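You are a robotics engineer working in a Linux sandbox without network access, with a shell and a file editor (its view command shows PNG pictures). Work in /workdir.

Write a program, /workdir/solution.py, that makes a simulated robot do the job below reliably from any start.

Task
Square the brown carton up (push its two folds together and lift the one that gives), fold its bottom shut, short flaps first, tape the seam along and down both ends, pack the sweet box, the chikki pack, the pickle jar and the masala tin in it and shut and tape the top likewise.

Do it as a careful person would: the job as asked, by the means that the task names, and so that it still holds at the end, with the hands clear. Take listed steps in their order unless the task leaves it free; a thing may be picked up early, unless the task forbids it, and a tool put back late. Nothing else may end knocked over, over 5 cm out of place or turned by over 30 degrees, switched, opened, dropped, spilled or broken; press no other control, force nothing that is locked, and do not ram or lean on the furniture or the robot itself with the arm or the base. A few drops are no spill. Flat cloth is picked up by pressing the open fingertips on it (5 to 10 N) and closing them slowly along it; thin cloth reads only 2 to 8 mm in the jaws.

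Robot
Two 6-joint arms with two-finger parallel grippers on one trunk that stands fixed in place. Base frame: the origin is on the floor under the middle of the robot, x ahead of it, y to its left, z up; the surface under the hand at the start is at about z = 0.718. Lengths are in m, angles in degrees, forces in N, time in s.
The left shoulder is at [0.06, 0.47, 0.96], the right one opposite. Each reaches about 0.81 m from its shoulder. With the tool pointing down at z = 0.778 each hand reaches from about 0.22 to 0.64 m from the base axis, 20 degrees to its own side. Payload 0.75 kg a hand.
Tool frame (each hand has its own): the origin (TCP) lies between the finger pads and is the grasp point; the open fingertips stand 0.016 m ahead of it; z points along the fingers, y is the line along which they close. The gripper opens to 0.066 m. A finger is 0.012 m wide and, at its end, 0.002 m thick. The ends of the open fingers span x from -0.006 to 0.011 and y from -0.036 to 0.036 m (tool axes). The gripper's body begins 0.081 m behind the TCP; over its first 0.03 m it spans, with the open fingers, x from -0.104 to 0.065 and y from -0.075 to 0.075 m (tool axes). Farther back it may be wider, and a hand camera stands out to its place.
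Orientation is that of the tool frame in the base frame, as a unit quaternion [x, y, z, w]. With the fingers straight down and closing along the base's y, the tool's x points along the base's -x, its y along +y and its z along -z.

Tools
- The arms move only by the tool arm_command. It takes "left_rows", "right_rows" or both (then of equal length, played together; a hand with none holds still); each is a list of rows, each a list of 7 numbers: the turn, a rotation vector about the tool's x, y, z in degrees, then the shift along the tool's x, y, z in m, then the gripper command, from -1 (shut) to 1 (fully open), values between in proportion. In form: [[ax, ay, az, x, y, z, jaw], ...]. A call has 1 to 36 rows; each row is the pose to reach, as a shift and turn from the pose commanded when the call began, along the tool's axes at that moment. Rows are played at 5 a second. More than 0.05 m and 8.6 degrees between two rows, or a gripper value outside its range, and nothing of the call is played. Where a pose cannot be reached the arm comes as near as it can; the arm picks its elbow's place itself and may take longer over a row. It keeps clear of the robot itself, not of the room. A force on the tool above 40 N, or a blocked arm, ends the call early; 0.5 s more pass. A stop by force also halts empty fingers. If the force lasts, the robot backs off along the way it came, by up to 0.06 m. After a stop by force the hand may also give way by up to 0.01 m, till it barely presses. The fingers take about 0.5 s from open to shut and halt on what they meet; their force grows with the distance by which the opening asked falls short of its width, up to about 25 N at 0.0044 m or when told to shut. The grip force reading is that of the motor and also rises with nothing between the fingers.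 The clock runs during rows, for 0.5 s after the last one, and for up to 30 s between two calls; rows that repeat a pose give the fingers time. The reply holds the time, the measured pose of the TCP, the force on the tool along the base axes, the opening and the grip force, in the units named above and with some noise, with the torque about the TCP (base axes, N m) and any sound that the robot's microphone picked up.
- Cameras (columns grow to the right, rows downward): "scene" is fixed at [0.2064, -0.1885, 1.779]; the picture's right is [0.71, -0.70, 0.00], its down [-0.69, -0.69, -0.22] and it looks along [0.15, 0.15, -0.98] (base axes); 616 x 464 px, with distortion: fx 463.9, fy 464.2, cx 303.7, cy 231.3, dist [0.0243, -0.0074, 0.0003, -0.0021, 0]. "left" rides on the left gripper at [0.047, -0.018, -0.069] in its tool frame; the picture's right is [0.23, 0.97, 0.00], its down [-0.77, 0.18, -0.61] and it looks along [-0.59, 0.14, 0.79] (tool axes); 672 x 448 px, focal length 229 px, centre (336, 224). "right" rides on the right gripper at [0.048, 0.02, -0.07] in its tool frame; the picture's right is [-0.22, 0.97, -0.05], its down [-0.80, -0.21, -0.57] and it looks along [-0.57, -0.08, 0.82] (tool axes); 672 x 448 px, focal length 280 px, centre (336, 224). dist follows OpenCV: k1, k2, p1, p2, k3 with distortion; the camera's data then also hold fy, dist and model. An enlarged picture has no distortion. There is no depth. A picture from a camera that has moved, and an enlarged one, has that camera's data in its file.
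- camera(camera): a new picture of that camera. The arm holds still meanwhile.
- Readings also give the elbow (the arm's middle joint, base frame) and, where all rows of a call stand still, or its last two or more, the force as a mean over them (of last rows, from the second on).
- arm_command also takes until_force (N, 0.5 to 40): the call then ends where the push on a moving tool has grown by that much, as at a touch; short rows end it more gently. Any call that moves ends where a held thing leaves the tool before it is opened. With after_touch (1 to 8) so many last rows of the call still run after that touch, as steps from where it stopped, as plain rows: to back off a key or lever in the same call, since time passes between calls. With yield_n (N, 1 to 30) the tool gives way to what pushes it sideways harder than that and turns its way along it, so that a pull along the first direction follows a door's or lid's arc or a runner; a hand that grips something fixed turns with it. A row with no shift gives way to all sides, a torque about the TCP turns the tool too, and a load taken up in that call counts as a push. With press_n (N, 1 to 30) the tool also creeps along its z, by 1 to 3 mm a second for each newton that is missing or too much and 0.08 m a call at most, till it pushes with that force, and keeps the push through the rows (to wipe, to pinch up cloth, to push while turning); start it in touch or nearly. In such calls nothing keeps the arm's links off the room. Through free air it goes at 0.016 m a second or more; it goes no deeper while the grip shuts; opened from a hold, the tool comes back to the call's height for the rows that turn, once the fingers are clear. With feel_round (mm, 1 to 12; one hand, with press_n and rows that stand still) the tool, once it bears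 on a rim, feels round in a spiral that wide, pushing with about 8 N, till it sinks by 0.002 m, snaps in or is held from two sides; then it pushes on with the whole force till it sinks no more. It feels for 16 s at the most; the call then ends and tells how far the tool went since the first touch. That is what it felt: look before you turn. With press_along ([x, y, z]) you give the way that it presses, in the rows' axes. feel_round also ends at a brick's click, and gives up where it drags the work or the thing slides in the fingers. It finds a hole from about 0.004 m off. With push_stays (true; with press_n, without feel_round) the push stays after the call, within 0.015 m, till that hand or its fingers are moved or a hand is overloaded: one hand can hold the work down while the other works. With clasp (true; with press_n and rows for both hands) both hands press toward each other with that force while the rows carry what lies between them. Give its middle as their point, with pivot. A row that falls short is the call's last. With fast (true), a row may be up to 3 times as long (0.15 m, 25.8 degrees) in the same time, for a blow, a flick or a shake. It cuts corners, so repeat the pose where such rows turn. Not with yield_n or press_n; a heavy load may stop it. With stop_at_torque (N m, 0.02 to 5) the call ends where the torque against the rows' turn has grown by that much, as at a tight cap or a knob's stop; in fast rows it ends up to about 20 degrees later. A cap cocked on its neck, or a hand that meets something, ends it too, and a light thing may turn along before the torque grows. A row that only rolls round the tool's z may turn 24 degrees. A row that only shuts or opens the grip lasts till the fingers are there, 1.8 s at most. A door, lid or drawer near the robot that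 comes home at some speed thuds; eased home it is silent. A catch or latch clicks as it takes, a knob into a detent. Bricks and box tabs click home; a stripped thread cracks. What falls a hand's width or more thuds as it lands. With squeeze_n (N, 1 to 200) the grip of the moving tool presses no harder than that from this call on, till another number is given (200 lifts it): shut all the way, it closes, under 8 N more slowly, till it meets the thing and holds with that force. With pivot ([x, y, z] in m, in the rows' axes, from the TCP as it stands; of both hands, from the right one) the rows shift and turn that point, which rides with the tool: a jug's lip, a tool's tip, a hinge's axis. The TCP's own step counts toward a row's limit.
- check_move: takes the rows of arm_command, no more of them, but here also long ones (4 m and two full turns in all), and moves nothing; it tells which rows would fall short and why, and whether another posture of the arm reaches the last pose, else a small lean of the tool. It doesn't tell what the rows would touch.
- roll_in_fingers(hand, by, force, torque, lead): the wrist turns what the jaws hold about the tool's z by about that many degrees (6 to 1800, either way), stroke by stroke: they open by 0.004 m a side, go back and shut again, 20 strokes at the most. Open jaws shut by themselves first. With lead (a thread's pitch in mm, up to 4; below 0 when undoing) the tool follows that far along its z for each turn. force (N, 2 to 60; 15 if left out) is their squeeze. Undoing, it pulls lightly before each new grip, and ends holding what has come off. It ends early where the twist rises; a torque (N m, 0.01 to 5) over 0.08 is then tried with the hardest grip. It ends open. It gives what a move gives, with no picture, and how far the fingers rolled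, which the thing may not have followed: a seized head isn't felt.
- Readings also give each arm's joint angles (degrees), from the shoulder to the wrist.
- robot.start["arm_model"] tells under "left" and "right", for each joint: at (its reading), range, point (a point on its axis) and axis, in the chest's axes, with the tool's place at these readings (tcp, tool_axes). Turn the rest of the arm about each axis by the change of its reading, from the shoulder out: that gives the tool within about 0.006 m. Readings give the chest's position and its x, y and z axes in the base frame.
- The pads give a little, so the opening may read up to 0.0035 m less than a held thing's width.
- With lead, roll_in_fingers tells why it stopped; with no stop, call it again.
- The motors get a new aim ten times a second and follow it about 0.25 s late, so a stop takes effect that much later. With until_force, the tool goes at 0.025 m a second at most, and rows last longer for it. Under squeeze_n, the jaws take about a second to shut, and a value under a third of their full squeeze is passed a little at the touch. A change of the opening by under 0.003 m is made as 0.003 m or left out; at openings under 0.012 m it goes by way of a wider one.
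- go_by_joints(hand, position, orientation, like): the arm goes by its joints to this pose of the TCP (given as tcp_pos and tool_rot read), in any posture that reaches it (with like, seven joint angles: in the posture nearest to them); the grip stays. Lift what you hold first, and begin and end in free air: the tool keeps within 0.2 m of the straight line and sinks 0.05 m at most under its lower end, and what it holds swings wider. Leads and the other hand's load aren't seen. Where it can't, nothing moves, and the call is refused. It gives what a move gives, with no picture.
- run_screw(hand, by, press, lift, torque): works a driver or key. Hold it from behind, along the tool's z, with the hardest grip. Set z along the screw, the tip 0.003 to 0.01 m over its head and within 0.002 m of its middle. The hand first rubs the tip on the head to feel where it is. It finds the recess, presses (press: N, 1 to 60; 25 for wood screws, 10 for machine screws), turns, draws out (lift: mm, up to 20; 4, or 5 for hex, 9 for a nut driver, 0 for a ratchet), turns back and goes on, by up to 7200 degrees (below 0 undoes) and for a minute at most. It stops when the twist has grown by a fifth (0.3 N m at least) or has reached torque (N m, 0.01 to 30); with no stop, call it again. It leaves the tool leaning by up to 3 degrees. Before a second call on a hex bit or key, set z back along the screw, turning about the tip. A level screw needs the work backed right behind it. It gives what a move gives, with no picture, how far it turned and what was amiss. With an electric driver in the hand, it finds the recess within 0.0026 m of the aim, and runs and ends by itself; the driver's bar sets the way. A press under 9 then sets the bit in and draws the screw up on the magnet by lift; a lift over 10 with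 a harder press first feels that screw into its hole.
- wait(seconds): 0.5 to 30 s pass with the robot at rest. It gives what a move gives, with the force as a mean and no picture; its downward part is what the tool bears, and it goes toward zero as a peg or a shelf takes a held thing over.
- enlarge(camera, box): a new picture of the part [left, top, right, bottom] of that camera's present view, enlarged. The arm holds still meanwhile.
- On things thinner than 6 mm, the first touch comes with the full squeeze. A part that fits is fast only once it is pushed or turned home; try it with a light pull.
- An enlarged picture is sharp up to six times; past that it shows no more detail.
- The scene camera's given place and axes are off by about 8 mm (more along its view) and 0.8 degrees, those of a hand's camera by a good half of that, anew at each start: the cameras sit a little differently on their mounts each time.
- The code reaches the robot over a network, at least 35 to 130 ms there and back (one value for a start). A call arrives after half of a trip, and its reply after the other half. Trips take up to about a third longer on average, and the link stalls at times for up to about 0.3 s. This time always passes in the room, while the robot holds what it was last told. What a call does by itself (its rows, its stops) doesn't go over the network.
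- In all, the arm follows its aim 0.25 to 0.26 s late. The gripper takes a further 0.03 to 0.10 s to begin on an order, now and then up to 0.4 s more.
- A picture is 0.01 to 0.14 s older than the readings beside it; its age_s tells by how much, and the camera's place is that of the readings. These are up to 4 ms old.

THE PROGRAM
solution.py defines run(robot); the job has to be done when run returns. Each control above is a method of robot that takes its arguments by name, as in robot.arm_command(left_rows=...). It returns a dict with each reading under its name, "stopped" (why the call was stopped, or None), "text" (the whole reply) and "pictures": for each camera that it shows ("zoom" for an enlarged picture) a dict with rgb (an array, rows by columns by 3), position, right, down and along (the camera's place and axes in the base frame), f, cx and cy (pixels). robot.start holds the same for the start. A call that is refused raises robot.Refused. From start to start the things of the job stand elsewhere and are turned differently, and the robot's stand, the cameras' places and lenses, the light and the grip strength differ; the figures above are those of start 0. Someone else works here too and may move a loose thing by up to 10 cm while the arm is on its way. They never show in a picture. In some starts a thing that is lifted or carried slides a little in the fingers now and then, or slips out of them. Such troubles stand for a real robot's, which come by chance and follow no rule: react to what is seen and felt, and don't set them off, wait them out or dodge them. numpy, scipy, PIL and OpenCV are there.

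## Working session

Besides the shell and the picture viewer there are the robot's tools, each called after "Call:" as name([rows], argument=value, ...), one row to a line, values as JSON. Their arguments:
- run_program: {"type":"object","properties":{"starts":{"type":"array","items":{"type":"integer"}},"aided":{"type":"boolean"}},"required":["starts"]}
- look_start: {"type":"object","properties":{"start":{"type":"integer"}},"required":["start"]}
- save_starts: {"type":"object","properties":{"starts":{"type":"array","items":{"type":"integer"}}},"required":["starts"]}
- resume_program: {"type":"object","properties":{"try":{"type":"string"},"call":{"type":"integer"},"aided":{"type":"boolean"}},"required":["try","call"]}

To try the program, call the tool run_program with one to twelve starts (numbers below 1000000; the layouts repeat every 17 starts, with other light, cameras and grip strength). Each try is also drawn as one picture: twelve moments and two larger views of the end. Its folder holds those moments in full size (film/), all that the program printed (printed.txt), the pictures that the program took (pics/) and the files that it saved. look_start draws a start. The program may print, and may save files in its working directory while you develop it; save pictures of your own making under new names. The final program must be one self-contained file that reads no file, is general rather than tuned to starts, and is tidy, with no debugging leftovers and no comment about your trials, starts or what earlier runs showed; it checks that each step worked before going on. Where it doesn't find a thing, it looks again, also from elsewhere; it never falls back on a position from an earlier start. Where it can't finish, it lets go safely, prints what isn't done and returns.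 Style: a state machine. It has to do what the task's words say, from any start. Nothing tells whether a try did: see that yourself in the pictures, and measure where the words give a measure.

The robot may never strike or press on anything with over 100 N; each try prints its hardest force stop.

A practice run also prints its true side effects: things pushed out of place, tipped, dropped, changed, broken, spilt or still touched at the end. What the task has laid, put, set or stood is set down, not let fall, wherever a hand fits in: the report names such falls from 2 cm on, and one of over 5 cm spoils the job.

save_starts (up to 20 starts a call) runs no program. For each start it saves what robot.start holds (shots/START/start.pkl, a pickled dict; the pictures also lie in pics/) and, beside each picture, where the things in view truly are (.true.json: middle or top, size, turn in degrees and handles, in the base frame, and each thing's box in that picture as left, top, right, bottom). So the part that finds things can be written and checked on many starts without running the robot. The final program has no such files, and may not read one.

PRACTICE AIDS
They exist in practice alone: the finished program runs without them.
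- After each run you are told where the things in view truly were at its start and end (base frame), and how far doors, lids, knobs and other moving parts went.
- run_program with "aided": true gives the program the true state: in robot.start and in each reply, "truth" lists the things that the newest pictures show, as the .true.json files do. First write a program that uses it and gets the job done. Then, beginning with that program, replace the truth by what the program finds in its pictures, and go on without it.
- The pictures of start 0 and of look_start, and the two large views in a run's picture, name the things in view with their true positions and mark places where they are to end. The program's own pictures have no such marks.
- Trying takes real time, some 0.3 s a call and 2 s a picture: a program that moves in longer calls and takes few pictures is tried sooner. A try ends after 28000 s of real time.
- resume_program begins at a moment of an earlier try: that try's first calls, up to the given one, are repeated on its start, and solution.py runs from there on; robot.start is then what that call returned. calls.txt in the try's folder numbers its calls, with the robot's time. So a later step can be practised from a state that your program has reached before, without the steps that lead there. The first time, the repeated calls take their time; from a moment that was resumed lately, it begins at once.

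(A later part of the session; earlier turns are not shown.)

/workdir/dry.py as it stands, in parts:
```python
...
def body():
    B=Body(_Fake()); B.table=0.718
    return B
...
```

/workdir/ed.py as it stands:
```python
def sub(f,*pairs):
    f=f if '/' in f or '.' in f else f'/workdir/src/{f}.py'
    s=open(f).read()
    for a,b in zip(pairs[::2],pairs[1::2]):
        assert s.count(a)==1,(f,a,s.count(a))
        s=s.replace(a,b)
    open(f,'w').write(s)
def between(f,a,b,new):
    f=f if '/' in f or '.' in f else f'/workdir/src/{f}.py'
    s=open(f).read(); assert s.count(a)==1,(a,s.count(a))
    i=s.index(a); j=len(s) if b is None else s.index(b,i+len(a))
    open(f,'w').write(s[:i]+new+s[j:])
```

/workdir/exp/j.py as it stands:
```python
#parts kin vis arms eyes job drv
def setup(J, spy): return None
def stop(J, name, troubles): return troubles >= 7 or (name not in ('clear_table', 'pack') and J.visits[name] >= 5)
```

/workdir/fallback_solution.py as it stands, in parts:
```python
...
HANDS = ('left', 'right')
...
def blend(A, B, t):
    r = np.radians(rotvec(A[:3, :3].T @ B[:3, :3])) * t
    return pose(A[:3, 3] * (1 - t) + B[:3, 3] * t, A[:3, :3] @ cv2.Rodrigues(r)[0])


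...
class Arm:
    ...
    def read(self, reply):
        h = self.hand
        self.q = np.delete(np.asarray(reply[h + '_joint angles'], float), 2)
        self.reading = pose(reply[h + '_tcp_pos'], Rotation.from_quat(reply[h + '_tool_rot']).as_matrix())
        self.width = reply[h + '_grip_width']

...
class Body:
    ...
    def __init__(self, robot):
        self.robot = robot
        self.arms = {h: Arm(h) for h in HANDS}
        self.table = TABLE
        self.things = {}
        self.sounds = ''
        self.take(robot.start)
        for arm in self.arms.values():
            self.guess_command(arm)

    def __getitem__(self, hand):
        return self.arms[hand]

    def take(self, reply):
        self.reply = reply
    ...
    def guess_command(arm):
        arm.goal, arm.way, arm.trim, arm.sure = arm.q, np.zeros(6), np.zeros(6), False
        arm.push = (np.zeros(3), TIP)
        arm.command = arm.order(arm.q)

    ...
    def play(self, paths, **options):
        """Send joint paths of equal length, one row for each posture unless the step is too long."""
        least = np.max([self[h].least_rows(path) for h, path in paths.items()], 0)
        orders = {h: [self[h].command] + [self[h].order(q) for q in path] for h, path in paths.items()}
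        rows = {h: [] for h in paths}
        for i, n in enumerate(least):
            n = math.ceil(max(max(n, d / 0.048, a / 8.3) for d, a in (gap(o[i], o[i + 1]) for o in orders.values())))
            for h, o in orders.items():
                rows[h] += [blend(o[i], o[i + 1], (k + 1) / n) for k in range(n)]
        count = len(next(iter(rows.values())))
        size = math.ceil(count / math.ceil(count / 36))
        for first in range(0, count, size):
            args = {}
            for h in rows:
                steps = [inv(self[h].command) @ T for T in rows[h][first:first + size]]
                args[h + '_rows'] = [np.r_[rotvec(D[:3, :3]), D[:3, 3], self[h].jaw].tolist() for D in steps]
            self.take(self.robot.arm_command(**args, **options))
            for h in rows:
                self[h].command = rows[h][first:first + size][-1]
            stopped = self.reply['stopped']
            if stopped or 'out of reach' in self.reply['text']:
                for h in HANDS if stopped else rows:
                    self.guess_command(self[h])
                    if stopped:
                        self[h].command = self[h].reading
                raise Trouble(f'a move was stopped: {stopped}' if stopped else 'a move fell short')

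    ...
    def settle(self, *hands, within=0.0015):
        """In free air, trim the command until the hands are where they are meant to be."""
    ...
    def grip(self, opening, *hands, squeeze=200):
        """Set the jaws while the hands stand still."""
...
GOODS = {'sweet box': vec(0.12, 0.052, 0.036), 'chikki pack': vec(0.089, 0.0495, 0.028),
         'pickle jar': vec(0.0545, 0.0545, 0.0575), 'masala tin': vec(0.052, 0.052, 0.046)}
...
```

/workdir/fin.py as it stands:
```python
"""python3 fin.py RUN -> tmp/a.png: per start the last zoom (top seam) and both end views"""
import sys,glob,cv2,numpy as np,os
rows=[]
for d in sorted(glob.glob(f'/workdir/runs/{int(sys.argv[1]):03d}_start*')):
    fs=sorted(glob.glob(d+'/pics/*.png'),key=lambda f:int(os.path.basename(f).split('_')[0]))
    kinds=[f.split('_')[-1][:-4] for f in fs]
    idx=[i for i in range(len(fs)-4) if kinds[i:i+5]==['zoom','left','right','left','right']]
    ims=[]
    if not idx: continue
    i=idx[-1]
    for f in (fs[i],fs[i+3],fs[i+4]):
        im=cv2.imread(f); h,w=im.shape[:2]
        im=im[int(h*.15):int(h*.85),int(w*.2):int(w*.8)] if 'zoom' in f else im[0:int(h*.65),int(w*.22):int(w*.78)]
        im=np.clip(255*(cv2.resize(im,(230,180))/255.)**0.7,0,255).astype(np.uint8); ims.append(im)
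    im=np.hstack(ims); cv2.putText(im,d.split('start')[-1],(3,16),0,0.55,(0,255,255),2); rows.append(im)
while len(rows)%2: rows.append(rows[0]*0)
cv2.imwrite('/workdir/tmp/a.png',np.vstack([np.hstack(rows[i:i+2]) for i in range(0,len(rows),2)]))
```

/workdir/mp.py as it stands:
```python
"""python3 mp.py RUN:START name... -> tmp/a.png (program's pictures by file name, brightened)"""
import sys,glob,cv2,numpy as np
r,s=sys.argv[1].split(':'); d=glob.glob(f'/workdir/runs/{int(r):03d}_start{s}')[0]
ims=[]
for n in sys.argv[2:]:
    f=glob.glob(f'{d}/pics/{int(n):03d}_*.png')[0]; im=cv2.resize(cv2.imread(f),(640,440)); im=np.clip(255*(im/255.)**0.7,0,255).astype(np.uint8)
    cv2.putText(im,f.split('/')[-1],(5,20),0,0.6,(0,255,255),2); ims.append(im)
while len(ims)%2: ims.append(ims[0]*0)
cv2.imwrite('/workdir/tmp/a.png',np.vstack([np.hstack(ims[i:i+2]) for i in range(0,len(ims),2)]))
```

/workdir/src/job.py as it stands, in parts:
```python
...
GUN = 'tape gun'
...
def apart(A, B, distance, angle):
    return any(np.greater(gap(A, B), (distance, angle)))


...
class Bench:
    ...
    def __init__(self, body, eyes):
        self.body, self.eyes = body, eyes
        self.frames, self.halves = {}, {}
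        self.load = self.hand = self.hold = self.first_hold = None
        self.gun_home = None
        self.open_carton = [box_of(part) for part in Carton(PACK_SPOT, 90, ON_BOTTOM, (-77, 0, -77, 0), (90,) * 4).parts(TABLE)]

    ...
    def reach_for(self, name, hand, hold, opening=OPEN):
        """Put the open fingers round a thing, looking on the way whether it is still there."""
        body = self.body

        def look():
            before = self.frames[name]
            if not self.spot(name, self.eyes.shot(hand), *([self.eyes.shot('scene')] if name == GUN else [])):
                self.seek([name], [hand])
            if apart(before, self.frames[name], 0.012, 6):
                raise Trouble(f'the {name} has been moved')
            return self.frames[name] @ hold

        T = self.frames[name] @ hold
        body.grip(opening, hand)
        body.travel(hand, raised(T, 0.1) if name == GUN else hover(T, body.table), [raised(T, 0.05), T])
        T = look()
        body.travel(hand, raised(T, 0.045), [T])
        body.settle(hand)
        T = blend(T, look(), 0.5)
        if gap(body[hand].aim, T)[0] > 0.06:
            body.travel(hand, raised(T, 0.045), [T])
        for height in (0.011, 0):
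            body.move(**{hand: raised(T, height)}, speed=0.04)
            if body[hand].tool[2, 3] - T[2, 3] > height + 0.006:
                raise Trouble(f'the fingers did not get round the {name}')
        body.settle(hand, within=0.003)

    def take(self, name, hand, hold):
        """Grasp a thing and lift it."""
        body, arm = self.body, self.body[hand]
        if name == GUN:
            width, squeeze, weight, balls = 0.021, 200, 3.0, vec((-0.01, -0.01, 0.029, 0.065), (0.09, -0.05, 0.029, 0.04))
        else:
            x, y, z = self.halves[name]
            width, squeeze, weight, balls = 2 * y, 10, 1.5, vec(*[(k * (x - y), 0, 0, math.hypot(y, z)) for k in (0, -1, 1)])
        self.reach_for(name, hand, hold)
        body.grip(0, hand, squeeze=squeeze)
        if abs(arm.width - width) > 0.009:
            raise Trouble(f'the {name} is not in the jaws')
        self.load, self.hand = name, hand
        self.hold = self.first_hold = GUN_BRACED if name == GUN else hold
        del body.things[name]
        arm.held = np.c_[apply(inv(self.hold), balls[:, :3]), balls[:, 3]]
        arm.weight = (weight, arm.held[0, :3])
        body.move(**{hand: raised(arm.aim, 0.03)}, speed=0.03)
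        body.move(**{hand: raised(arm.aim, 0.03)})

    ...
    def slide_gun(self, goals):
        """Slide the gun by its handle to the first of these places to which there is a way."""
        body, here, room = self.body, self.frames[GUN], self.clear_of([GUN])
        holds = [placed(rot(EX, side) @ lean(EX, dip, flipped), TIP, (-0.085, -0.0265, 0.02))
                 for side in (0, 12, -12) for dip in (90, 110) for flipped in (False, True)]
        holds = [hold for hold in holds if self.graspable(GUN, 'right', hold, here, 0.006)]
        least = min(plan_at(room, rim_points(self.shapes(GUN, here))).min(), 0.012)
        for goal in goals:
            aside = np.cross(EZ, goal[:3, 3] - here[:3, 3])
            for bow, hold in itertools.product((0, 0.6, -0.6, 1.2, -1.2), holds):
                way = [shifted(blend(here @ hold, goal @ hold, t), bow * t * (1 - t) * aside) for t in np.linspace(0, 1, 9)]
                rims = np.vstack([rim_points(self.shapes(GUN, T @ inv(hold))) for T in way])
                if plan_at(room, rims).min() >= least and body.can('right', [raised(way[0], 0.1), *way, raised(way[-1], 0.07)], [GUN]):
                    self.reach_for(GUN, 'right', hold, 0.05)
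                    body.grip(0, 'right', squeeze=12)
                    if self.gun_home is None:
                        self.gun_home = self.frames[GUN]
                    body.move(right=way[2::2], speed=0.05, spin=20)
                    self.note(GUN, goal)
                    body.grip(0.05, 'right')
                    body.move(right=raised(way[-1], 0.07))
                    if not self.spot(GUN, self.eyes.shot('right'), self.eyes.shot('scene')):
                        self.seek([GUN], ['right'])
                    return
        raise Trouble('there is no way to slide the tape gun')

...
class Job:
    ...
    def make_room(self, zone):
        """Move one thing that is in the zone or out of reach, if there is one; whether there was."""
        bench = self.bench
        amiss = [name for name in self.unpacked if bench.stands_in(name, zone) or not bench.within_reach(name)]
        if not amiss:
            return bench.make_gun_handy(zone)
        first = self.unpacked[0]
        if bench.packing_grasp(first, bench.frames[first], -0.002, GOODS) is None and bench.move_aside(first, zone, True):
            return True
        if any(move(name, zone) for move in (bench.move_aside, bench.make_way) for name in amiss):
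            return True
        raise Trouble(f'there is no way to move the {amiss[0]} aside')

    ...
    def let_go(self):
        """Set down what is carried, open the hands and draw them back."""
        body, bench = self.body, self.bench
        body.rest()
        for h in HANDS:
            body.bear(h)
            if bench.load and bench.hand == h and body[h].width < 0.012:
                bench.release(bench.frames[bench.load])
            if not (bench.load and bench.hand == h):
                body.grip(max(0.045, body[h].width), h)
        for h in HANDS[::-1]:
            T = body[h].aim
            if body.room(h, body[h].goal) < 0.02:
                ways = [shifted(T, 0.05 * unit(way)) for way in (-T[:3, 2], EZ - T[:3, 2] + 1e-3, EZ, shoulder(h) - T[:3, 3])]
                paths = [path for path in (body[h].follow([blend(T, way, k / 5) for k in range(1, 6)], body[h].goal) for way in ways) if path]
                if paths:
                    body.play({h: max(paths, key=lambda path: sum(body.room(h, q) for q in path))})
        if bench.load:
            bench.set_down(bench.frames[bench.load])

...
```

View /workdir/tmp/a.png

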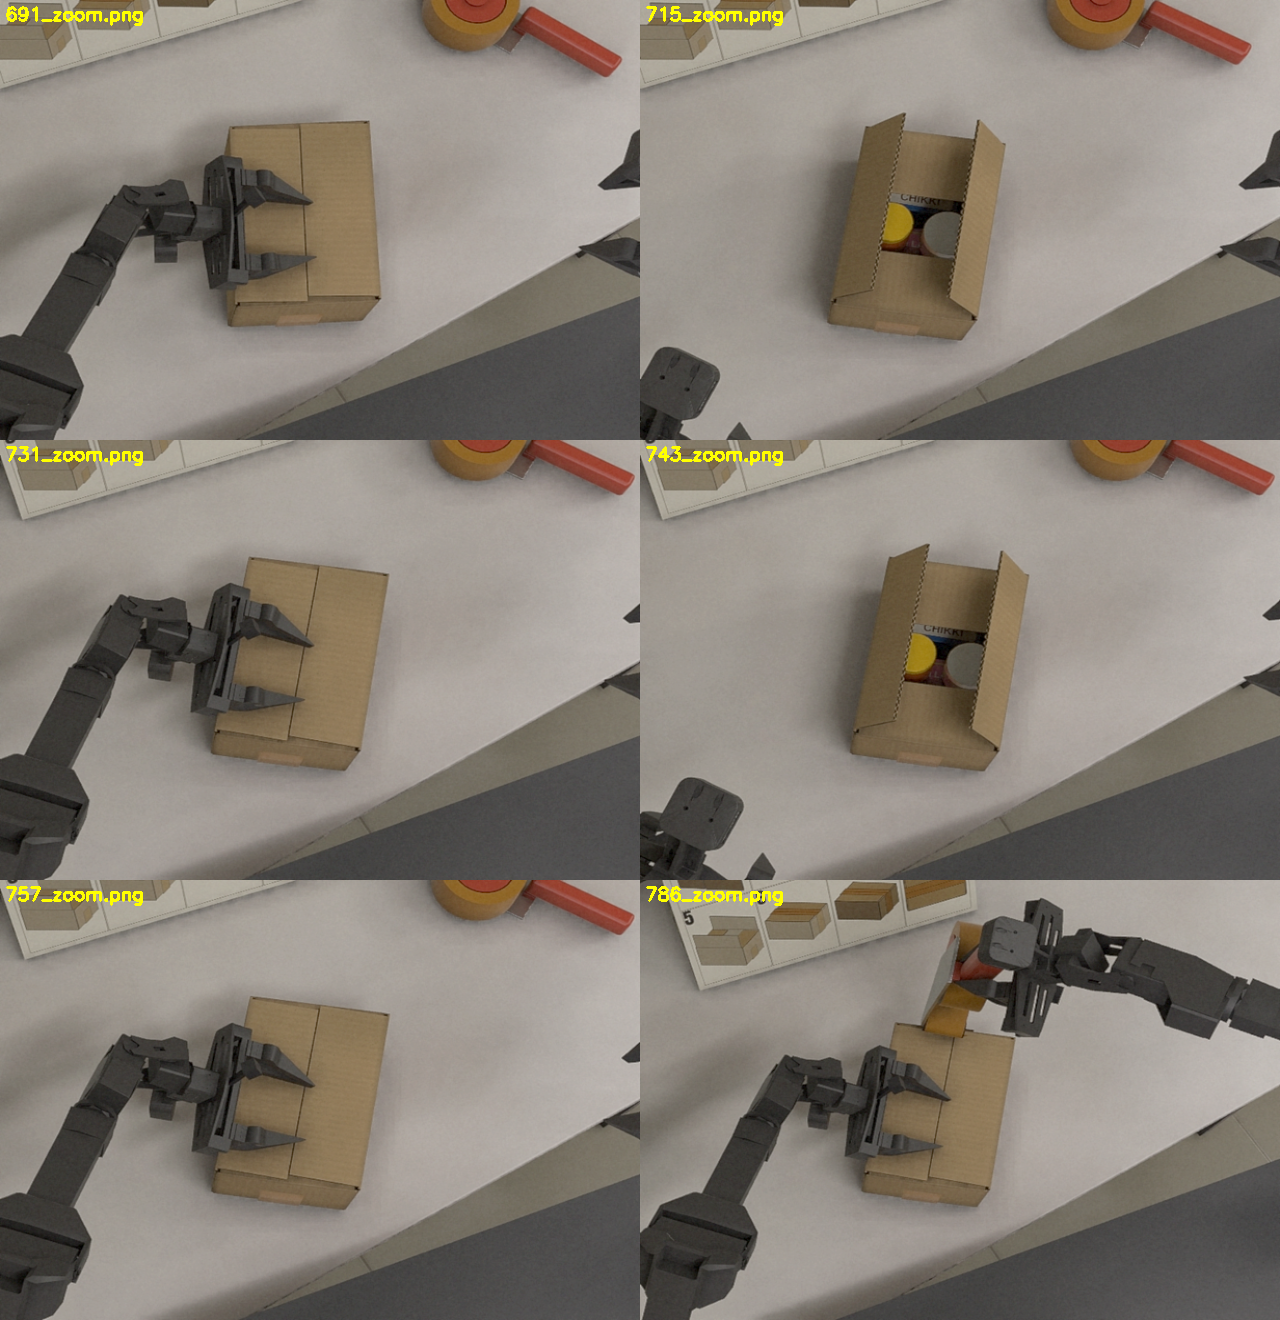

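```bash
cd /workdir && export OMP_NUM_THREADS=1 OPENBLAS_NUM_THREADS=1; cat > tmp/e2.py <<'E'
exec(open('ed.py').read())
sub('arms', """                for h in HANDS if stopped else rows:
                    self.guess_command(self[h])
                    if stopped:
                        self[h].command = self[h].reading
""", """                for arm in self.arms.values():
                    arm.sure = False
                for h in rows:
                    self.guess_command(self[h])
                    if stopped:
                        self[h].command = self[h].reading
""")
sub('job', "width, squeeze, weight, balls = 2 * y, 10, 1.5,", "width, squeeze, weight, balls = GOODS[name][1] - 0.002, 10, 1.5,",
"if abs(arm.width - width) > 0.009:", "if abs(arm.width - width) > 0.01:",
"body.grip(max(0.045, body[h].width), h)", "body.grip(max(0.045, body[h].width + 0.012), h)",
"""        self.frames, self.halves = {}, {}
""", """        self.frames, self.halves, self.homes = {}, {}, {}
""",
"""        self.gun_home = None
""", "",
"""        body.settle(hand, within=0.003)
""", """        body.settle(hand, within=0.003)
        self.homes.setdefault(name, self.frames[name])
""",
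"""                    if self.gun_home is None:
                        self.gun_home = self.frames[GUN]
""", "",
"""        bench = self.bench
        if bench.gun_home is not None and apart(bench.frames[GUN], bench.gun_home, 0.02, 10):
            bench.slide_gun([blend(bench.gun_home, bench.frames[GUN], t) for t in (0, 0.05, 0.1)])
""", """        home, here = self.bench.homes[GUN], self.bench.frames[GUN]
        if apart(here, home, 0.02, 10):
            self.bench.slide_gun([blend(home, here, t) for t in (0, 0.05, 0.1)])
""")
E
python3 tmp/e2.py; grep -n "gun_home" -r src/drv.py sim.py gsim.py src/job.py; sed -n 498,668p src/job.py; sed -n '/def turn_over/,/def slot/p' src/job.py
```

```text
        self.carton.place[:] = vec(*way[-1][:2, 3], FLAT_SPOT[2]) if len(ways) == 2 else self.carton.place + np.r_[0.7 * shift[:2], 0]
        self.inspect()
        return self.clear_table

    def calibrate(self):
        """Refine the arms' and cameras' fit where the work is done."""
        views = self.look_round(6)
        scene = self.eyes.zoom(apply(self.frame, (WIDE / 2, 0, 0)), 0.27)
        self.expect(Carton(self.eyes.calibrate([scene, *views['left'], *views['right']], self.carton.place), 2.1))
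        return self.square

    # -- squaring

    def square(self):
        """The left hand stops one fold; the right one pushes the other toward it and lifts it, past square, as card springs back."""
        body = self.body
        self.inspect()
        if self.carton.opening > 72:
            self.done.append('square the carton')
            return self.stand_up
        F = self.frame
        u = F[:3, 0]

        def stop(dip):
            return F @ placed(lean(EX, dip), TIP_BACK, (-LONG / 2 - 0.004, 0, 0.0104 * cosd(dip)))

        def fold(angle):
            return vec(LONG / 2 + BOARD + WIDE * cosd(angle), 0, BOARD + WIDE * sind(angle))

        def squeeze(angle, force, at):
            body.bear('left', u * force - 3 * EZ, TIP_BACK)
            body.bear('right', -unit(F[:3, :3] @ (fold(angle) + (LONG / 2, 0, -BOARD))) * force, at)

        def over_fold(angle):
            return F @ placed(axes(-EX * cosd(78) - EZ * sind(78), -EX), hook, fold(angle))

        def under_fold(dip, out):
            return F @ placed(lean(-EX, dip), TIP_BACK, fold(max(self.carton.opening - 3, 1.4)) + out * EX)

        hook, flat = vec(0.004, -0.0337, 0.004), self.carton.opening < 28
        left = stop(84 if flat else 38)
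        ways = {'left': [shifted(left, 0.04 * EZ - 0.012 * u), shifted(left, 0.003 * EZ - 0.01 * u), raised(left, 0.003), stop(38)]}
        if flat:
            ways['right'] = [raised(under_fold(64, 0.012), 0.04), under_fold(64, 0.01), under_fold(60, -0.002), under_fold(50, -0.004)]
        self.approach(OPEN, **ways)
        body.move(**{h: way[1] for h, way in ways.items()}, speed=0.04, settle=0.0015)
        body.move(**{h: way[2] for h, way in ways.items()}, speed=0.03)
        body.bear('left', -3 * EZ)
        body.move(left=left)
        if flat:
            hard = 9 + 2 * self.visits['square']
            for force, angle, dip, up, left_dip in ((5, 2, 50, 5, 84), (hard, 2, 50, 5, 84), (hard, 5, 50, 5, 84), (hard, 9, 52, 5, 84),
                                                    (hard - 2, 14, 56, 6, 84), (7, 22, 64, 7, 84), (5, 35, 75, 9, 84), (4, 50, 85, 11, 70),
                                                    (3, 70, 90, 12, 52), (2, 85, 95, 12, 40), (2, 95, 95, 12, 38),
                                                    (0, 80, 90, 12, 38), (0, 65, 90, 12, 38), (0, 50, 90, 12, 38)):
                flank = TIP_BACK + vec(-0.294, 0, -0.956) * up * MM
                squeeze(angle, force, flank)
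                body.move(left=stop(left_dip), right=F @ placed(lean(-EX, dip), flank, fold(angle)), speed=0.01 + 0.0008 * angle)
            body.move(right=[shifted(body['right'].aim, 0.03 * u - 0.02 * EZ), shifted(body['right'].aim, 0.04 * u + 0.04 * EZ)])
            self.expect(Carton(self.carton.place, 38))
            body.travel('right', WATCH)
            self.glance('right')
            if self.carton.opening < 28:
                raise Trouble('the fold did not give')
        F, now = self.frame, self.carton.opening
        way = [shifted(over_fold(now), 0.02 * u + 0.04 * EZ), shifted(over_fold(now), 0.01 * u), over_fold(now)]
        body.travel('right', way[0], [*way[1:], over_fold(90), over_fold(130)])
        body.move(right=way[1:], speed=0.05)
        for angle in np.linspace(now, 88, 4)[1:]:
            squeeze(angle, 2.5, hook)
            body.move(left=stop(38), right=over_fold(angle), speed=0.06)
        body.bear('right', -2 * u - 8 * EZ, hook)
        body.move(right=[over_fold(88)] * 3)
        body.bear('left')
        body.move(left=[shifted(stop(38), 0.06 * EZ - 0.02 * u), F @ placed(lean(EX, 45), TIP, (-0.2, 0, 0.1)), F @ placed(lean(EX, 60), TIP, (-0.3, 0, 0.13))])
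        for force, angles in ((5, (100, 110, 120, 130)), (15, (130, 130, 130)), (4, (120, 110, 100, 90, 80))):
            body.bear('right', -force * EZ - 2 * u * (force < 10), hook)
            body.move(right=[over_fold(angle) for angle in angles], speed=0.05)
        body.bear('right')
        body.move(right=raised(over_fold(70), 0.045), speed=0.03)
        self.expect(Carton(self.carton.place, 82))
        return self.square

    def pinch(self, hand='right'):
        self.body.grip(0, hand)
        if not 0.001 < self.body[hand].width < 0.012:
            raise Trouble('the flap is not in the jaws')

    def stand_up(self):
        """Take the tube by its upper long bottom flap and stand it on its top flaps."""
        body, yaw = self.body, self.carton.place[2]
        u, v = self.frame[:3, :2].T
        wall = pose(self.carton.parts(body.table)[2].mean(0), np.column_stack([u, -EZ, v]))
        inward = rot(EZ, 28) @ v
        way = [placed(axes(inward * cosd(dip) - EZ * sind(dip), -EZ), TIP, wall[:3, 3] - (LONG_RIM + FLAP) * v + inward * depth + up * EZ)
               for depth, dip, up in ((-0.035, 42, 0.03), (0, 30, 0), (0.03, 20, 0), (0.055, 3, 0))]
        goal = STAND_SPOT[:2] + (WIDE / 2, -0.01)
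        swing = [pose((*(wall[:2, 3] * (1 - s) + goal * s), body.table + z), rot(EZ, yaw * (1 - s) + STAND_SPOT[2] * s) @ rot(EX, -90 - tip)) @ inv(wall) @ way[-1]
                 for tip, s, z in ((0, 0, 0.17), (15, 0.1, 0.2), (30, 0.3, 0.215), (45, 0.5, 0.22), (60, 0.7, 0.21), (75, 0.9, 0.185), (90, 1, 0.16), (90, 1, 0.13))]
        self.approach(0.04, right=way + swing)
        body.move(right=way[1:], speed=0.05)
        self.pinch()
        body.bear('right', EZ, vec(0, 0, 0.06))
        body.move(right=swing[:-1], speed=0.07, spin=25)
        self.expect(Carton(STAND_SPOT, 180 - self.carton.opening, ON_FLAPS))
        body.move(right=swing[-1], speed=0.03)
        body.bear('right')
        body.grip(0.04, 'right')
        body.move(right=swing[-1] @ pose((0, 0, -0.08)))
        return self.fold_bottom_shorts

    def carry_by_flap(self, spot):
        """Pinch an upright long flap and set the carton down on a spot."""
        body, pinched = self.body, placed(lean(EX, 90), TIP, at_flap(-1, 0, 0.02))
        here, there = self.frame @ pinched, upright(spot[0], spot[1], self.frame[2, 3], spot[2]) @ pinched
        way = [raised(here, 0.085), here, raised(here, 0.008), raised(there, 0.008), there, raised(there, 0.085)]
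        self.approach(0.04, right=way)
        body.move(right=here, speed=0.05)
        self.pinch()
        body.move(right=way[2:5], speed=0.05)
        self.carton.place[:] = spot
        body.grip(0.04, 'right')
        body.move(right=way[5])

    # -- folding

    def crease(self):
        """Each hand pinches a short flap against its wall, so that it springs back no farther than level."""
        self.body.grip(0, *HANDS)
        widths = [self.body[h].width for h in HANDS]
        self.carton.shorts[:] = 95
        if not all(0.0045 < width < 0.018 for width in widths):
            raise Trouble('a short flap was not creased')

    def fold_bottom_shorts(self):
        """Draw both short flaps down by their edges, which keeps the soft tube from shearing."""
        self.inspect()
        if not self.carton.near(STAND_SPOT, 0.04, 12):
            self.carry_by_flap(STAND_SPOT)
            return self.fold_bottom_shorts
        if self.carton.shorts.min() > 58:
            return self.crease_bottom_shorts

        def stance(side, inward, up, dip, force):
            return placed(lean(side * EX, dip), TIP_FRONT, (side * (inward * MM - 0.112), 0, up * MM - 0.004)), -force * EZ

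        self.carton.shorts_bent = True
        self.both(OPEN, stance, [(-12, 105, -17, 0), (22, 89, -17, 0), (42, 76, -17, 4), (58, 58, -17, 4), (68, 40, -10, 4), (72, 24, 3, 4),
                                 (66, 12, 12, 4), (55, 2, 20, 5), (45, -2, 30, 5), (42, -10, 38, 6), (37, -18, 46, 7), (30, -24, 55, 8),
                                 (24, -28, 62, 8), (40, 0, 45, 2), (40, 30, 35, 0), (30, 70, 30, 0), (0, 110, 40, 0)])
        self.carton.state[3], self.carton.shorts[:] = 90, 75
        return self.fold_bottom_shorts

    def crease_bottom_shorts(self):
        def stance(side, inward, up, force):
            return placed(axes(EY * sind(10) - EZ * cosd(10), -EX), TIP, (side * (inward * MM - 0.112), 0.026, up * MM - 0.004)), -force * EZ

        self.inspect()
        self.both(0.045, stance, [(-35, 70, 0), (14, 45, 0), (14, 20, 0), (14, -10, 3), (10, -22, 3), (3, -27, 3)], 0.045)
        self.crease()
        self.body.grip(0.045, *HANDS)
        self.both(None, stance, [(14, -10, 0), (14, 45, 0), (-35, 70, 0)], 0.06)
        return self.fold_longs

    def fold_top_shorts(self):
        """The outer finger of each hand folds a short flap in and down until the jaws can crease it."""
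        def stance(side, inward, up, force):
            return (placed(lean(-side * EY, min(68, 71 - up / 5)), TIP, (side * (inward * MM - 0.112 - OPEN / 2), 0.005 * side, up * MM - 0.004)),
                    unit(side * up * EX - inward * EZ) * force)

        self.inspect()
    def turn_over(self):
        """Clasp the carton between both hands and roll it over on to its bottom."""
        body = self.body
        self.bench.seek(self.unpacked)
        if self.make_room(STANDING_ZONE):
            return self.turn_over
        self.inspect()
        start, goal = raised(self.frame, -0.09), upright(*PACK_SPOT[:2], body.table + 0.091, PACK_SPOT[2])
        aloft = [raised(T, body.table + z - T[2, 3]) for T, z in ((start, 0.17), (goal, 0.18))]
        wall = WIDE / 2 + BOARD
        steps = [(start, 0, 0, 0.032), (start, 0, 0, 0.005), (start, 0, 0, 0), *((blend(*aloft, k / 12), -15 * k, 0, 0) for k in range(13)),
                 (raised(goal, 0.015), -180, 25, 0), (goal, -180, 25, 0), (goal, -180, 25, 0.025)]
        ways = {h: [T @ pose(R=rot(EY, roll)) @ placed(axes(-s * EY * cosd(dip) + EZ * sind(dip), s * EZ), TIP - 0.015 * s * EY, s * (wall + off) * EY)
                    for T, roll, dip, off in steps] for h, s in SIDE.items()}
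        self.approach(0.03, **ways)
        for part, force, options in ((slice(1, 2), 0, dict(speed=0.04, settle=0.002)), (slice(2, 3), 6, dict(speed=0.01)),
                                     (slice(3, -2), 6, dict(speed=0.05, spin=20)), (slice(-2, -1), 6, dict(speed=0.02)), (slice(-1, None), 0, dict(speed=0.03))):
            for h in HANDS:
                body.bear(h, -SIDE[h] * force * start[:3, 1])
            body.move(**{h: way[part] for h, way in ways.items()}, **options)
        self.expect(Carton(PACK_SPOT, 180 - self.carton.opening, ON_BOTTOM, lower=(90, 93, 90, 93)))
        return self.spread_longs

    def spread_longs(self):
        """Bend the long top flaps out and down, out of the way of the packing hand."""
        self.inspect()
        if self.carton.longs.max() < -60:
            return self.pack
        if not self.carton.longs_bent and not self.carton.near(PACK_SPOT, 0.012, 5):
            self.carry_by_flap(PACK_SPOT)
            return self.spread_longs

        def stance(side, angle, radius, dip, force):
            return placed(lean(-side * EY, dip, True), TIP, at_flap(side, angle, radius * MM)), force * vec(0, side * cosd(angle), sind(angle))

        self.carton.longs_bent = True
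        self.both(OPEN, stance, [(14, 105, 70, 0), (25, 55, 70, 0), (-10, 55, 72, 6), (-35, 55, 75, 6), (-60, 55, 80, 6), (-80, 55, 80, 6),
                                 (-100, 55, 80, 6), (-115, 55, 75, 6), (-130, 55, 73, 6), (-145, 55, 70, 6),
                                 (-120, 55, 75, 0), (-90, 55, 80, 0), (-60, 55, 80, 0), (-35, 120, 75, 0)], 0.04)
        self.carton.longs[:] = -77
        return self.spread_longs

    def slot(self, name):
```

```bash
cd /workdir && export OMP_NUM_THREADS=1 OPENBLAS_NUM_THREADS=1; timeout 550 python3 sim.py "[9,11]" 2>&1 | head -3; ./build.sh fallback_solution.py; ./mk.py exp/j.py
```

```text
(9, None) 955s drags 1 pack 5 sL0 cL30 pL0 mL0 tR0 tR0
(11, None) 953s drags 1 pack 5 cL0 pL0 mL0 tR0 tR0
slack elbow |q5| platform leaflet arm
2174 lines, longest 165 31 over 140
```

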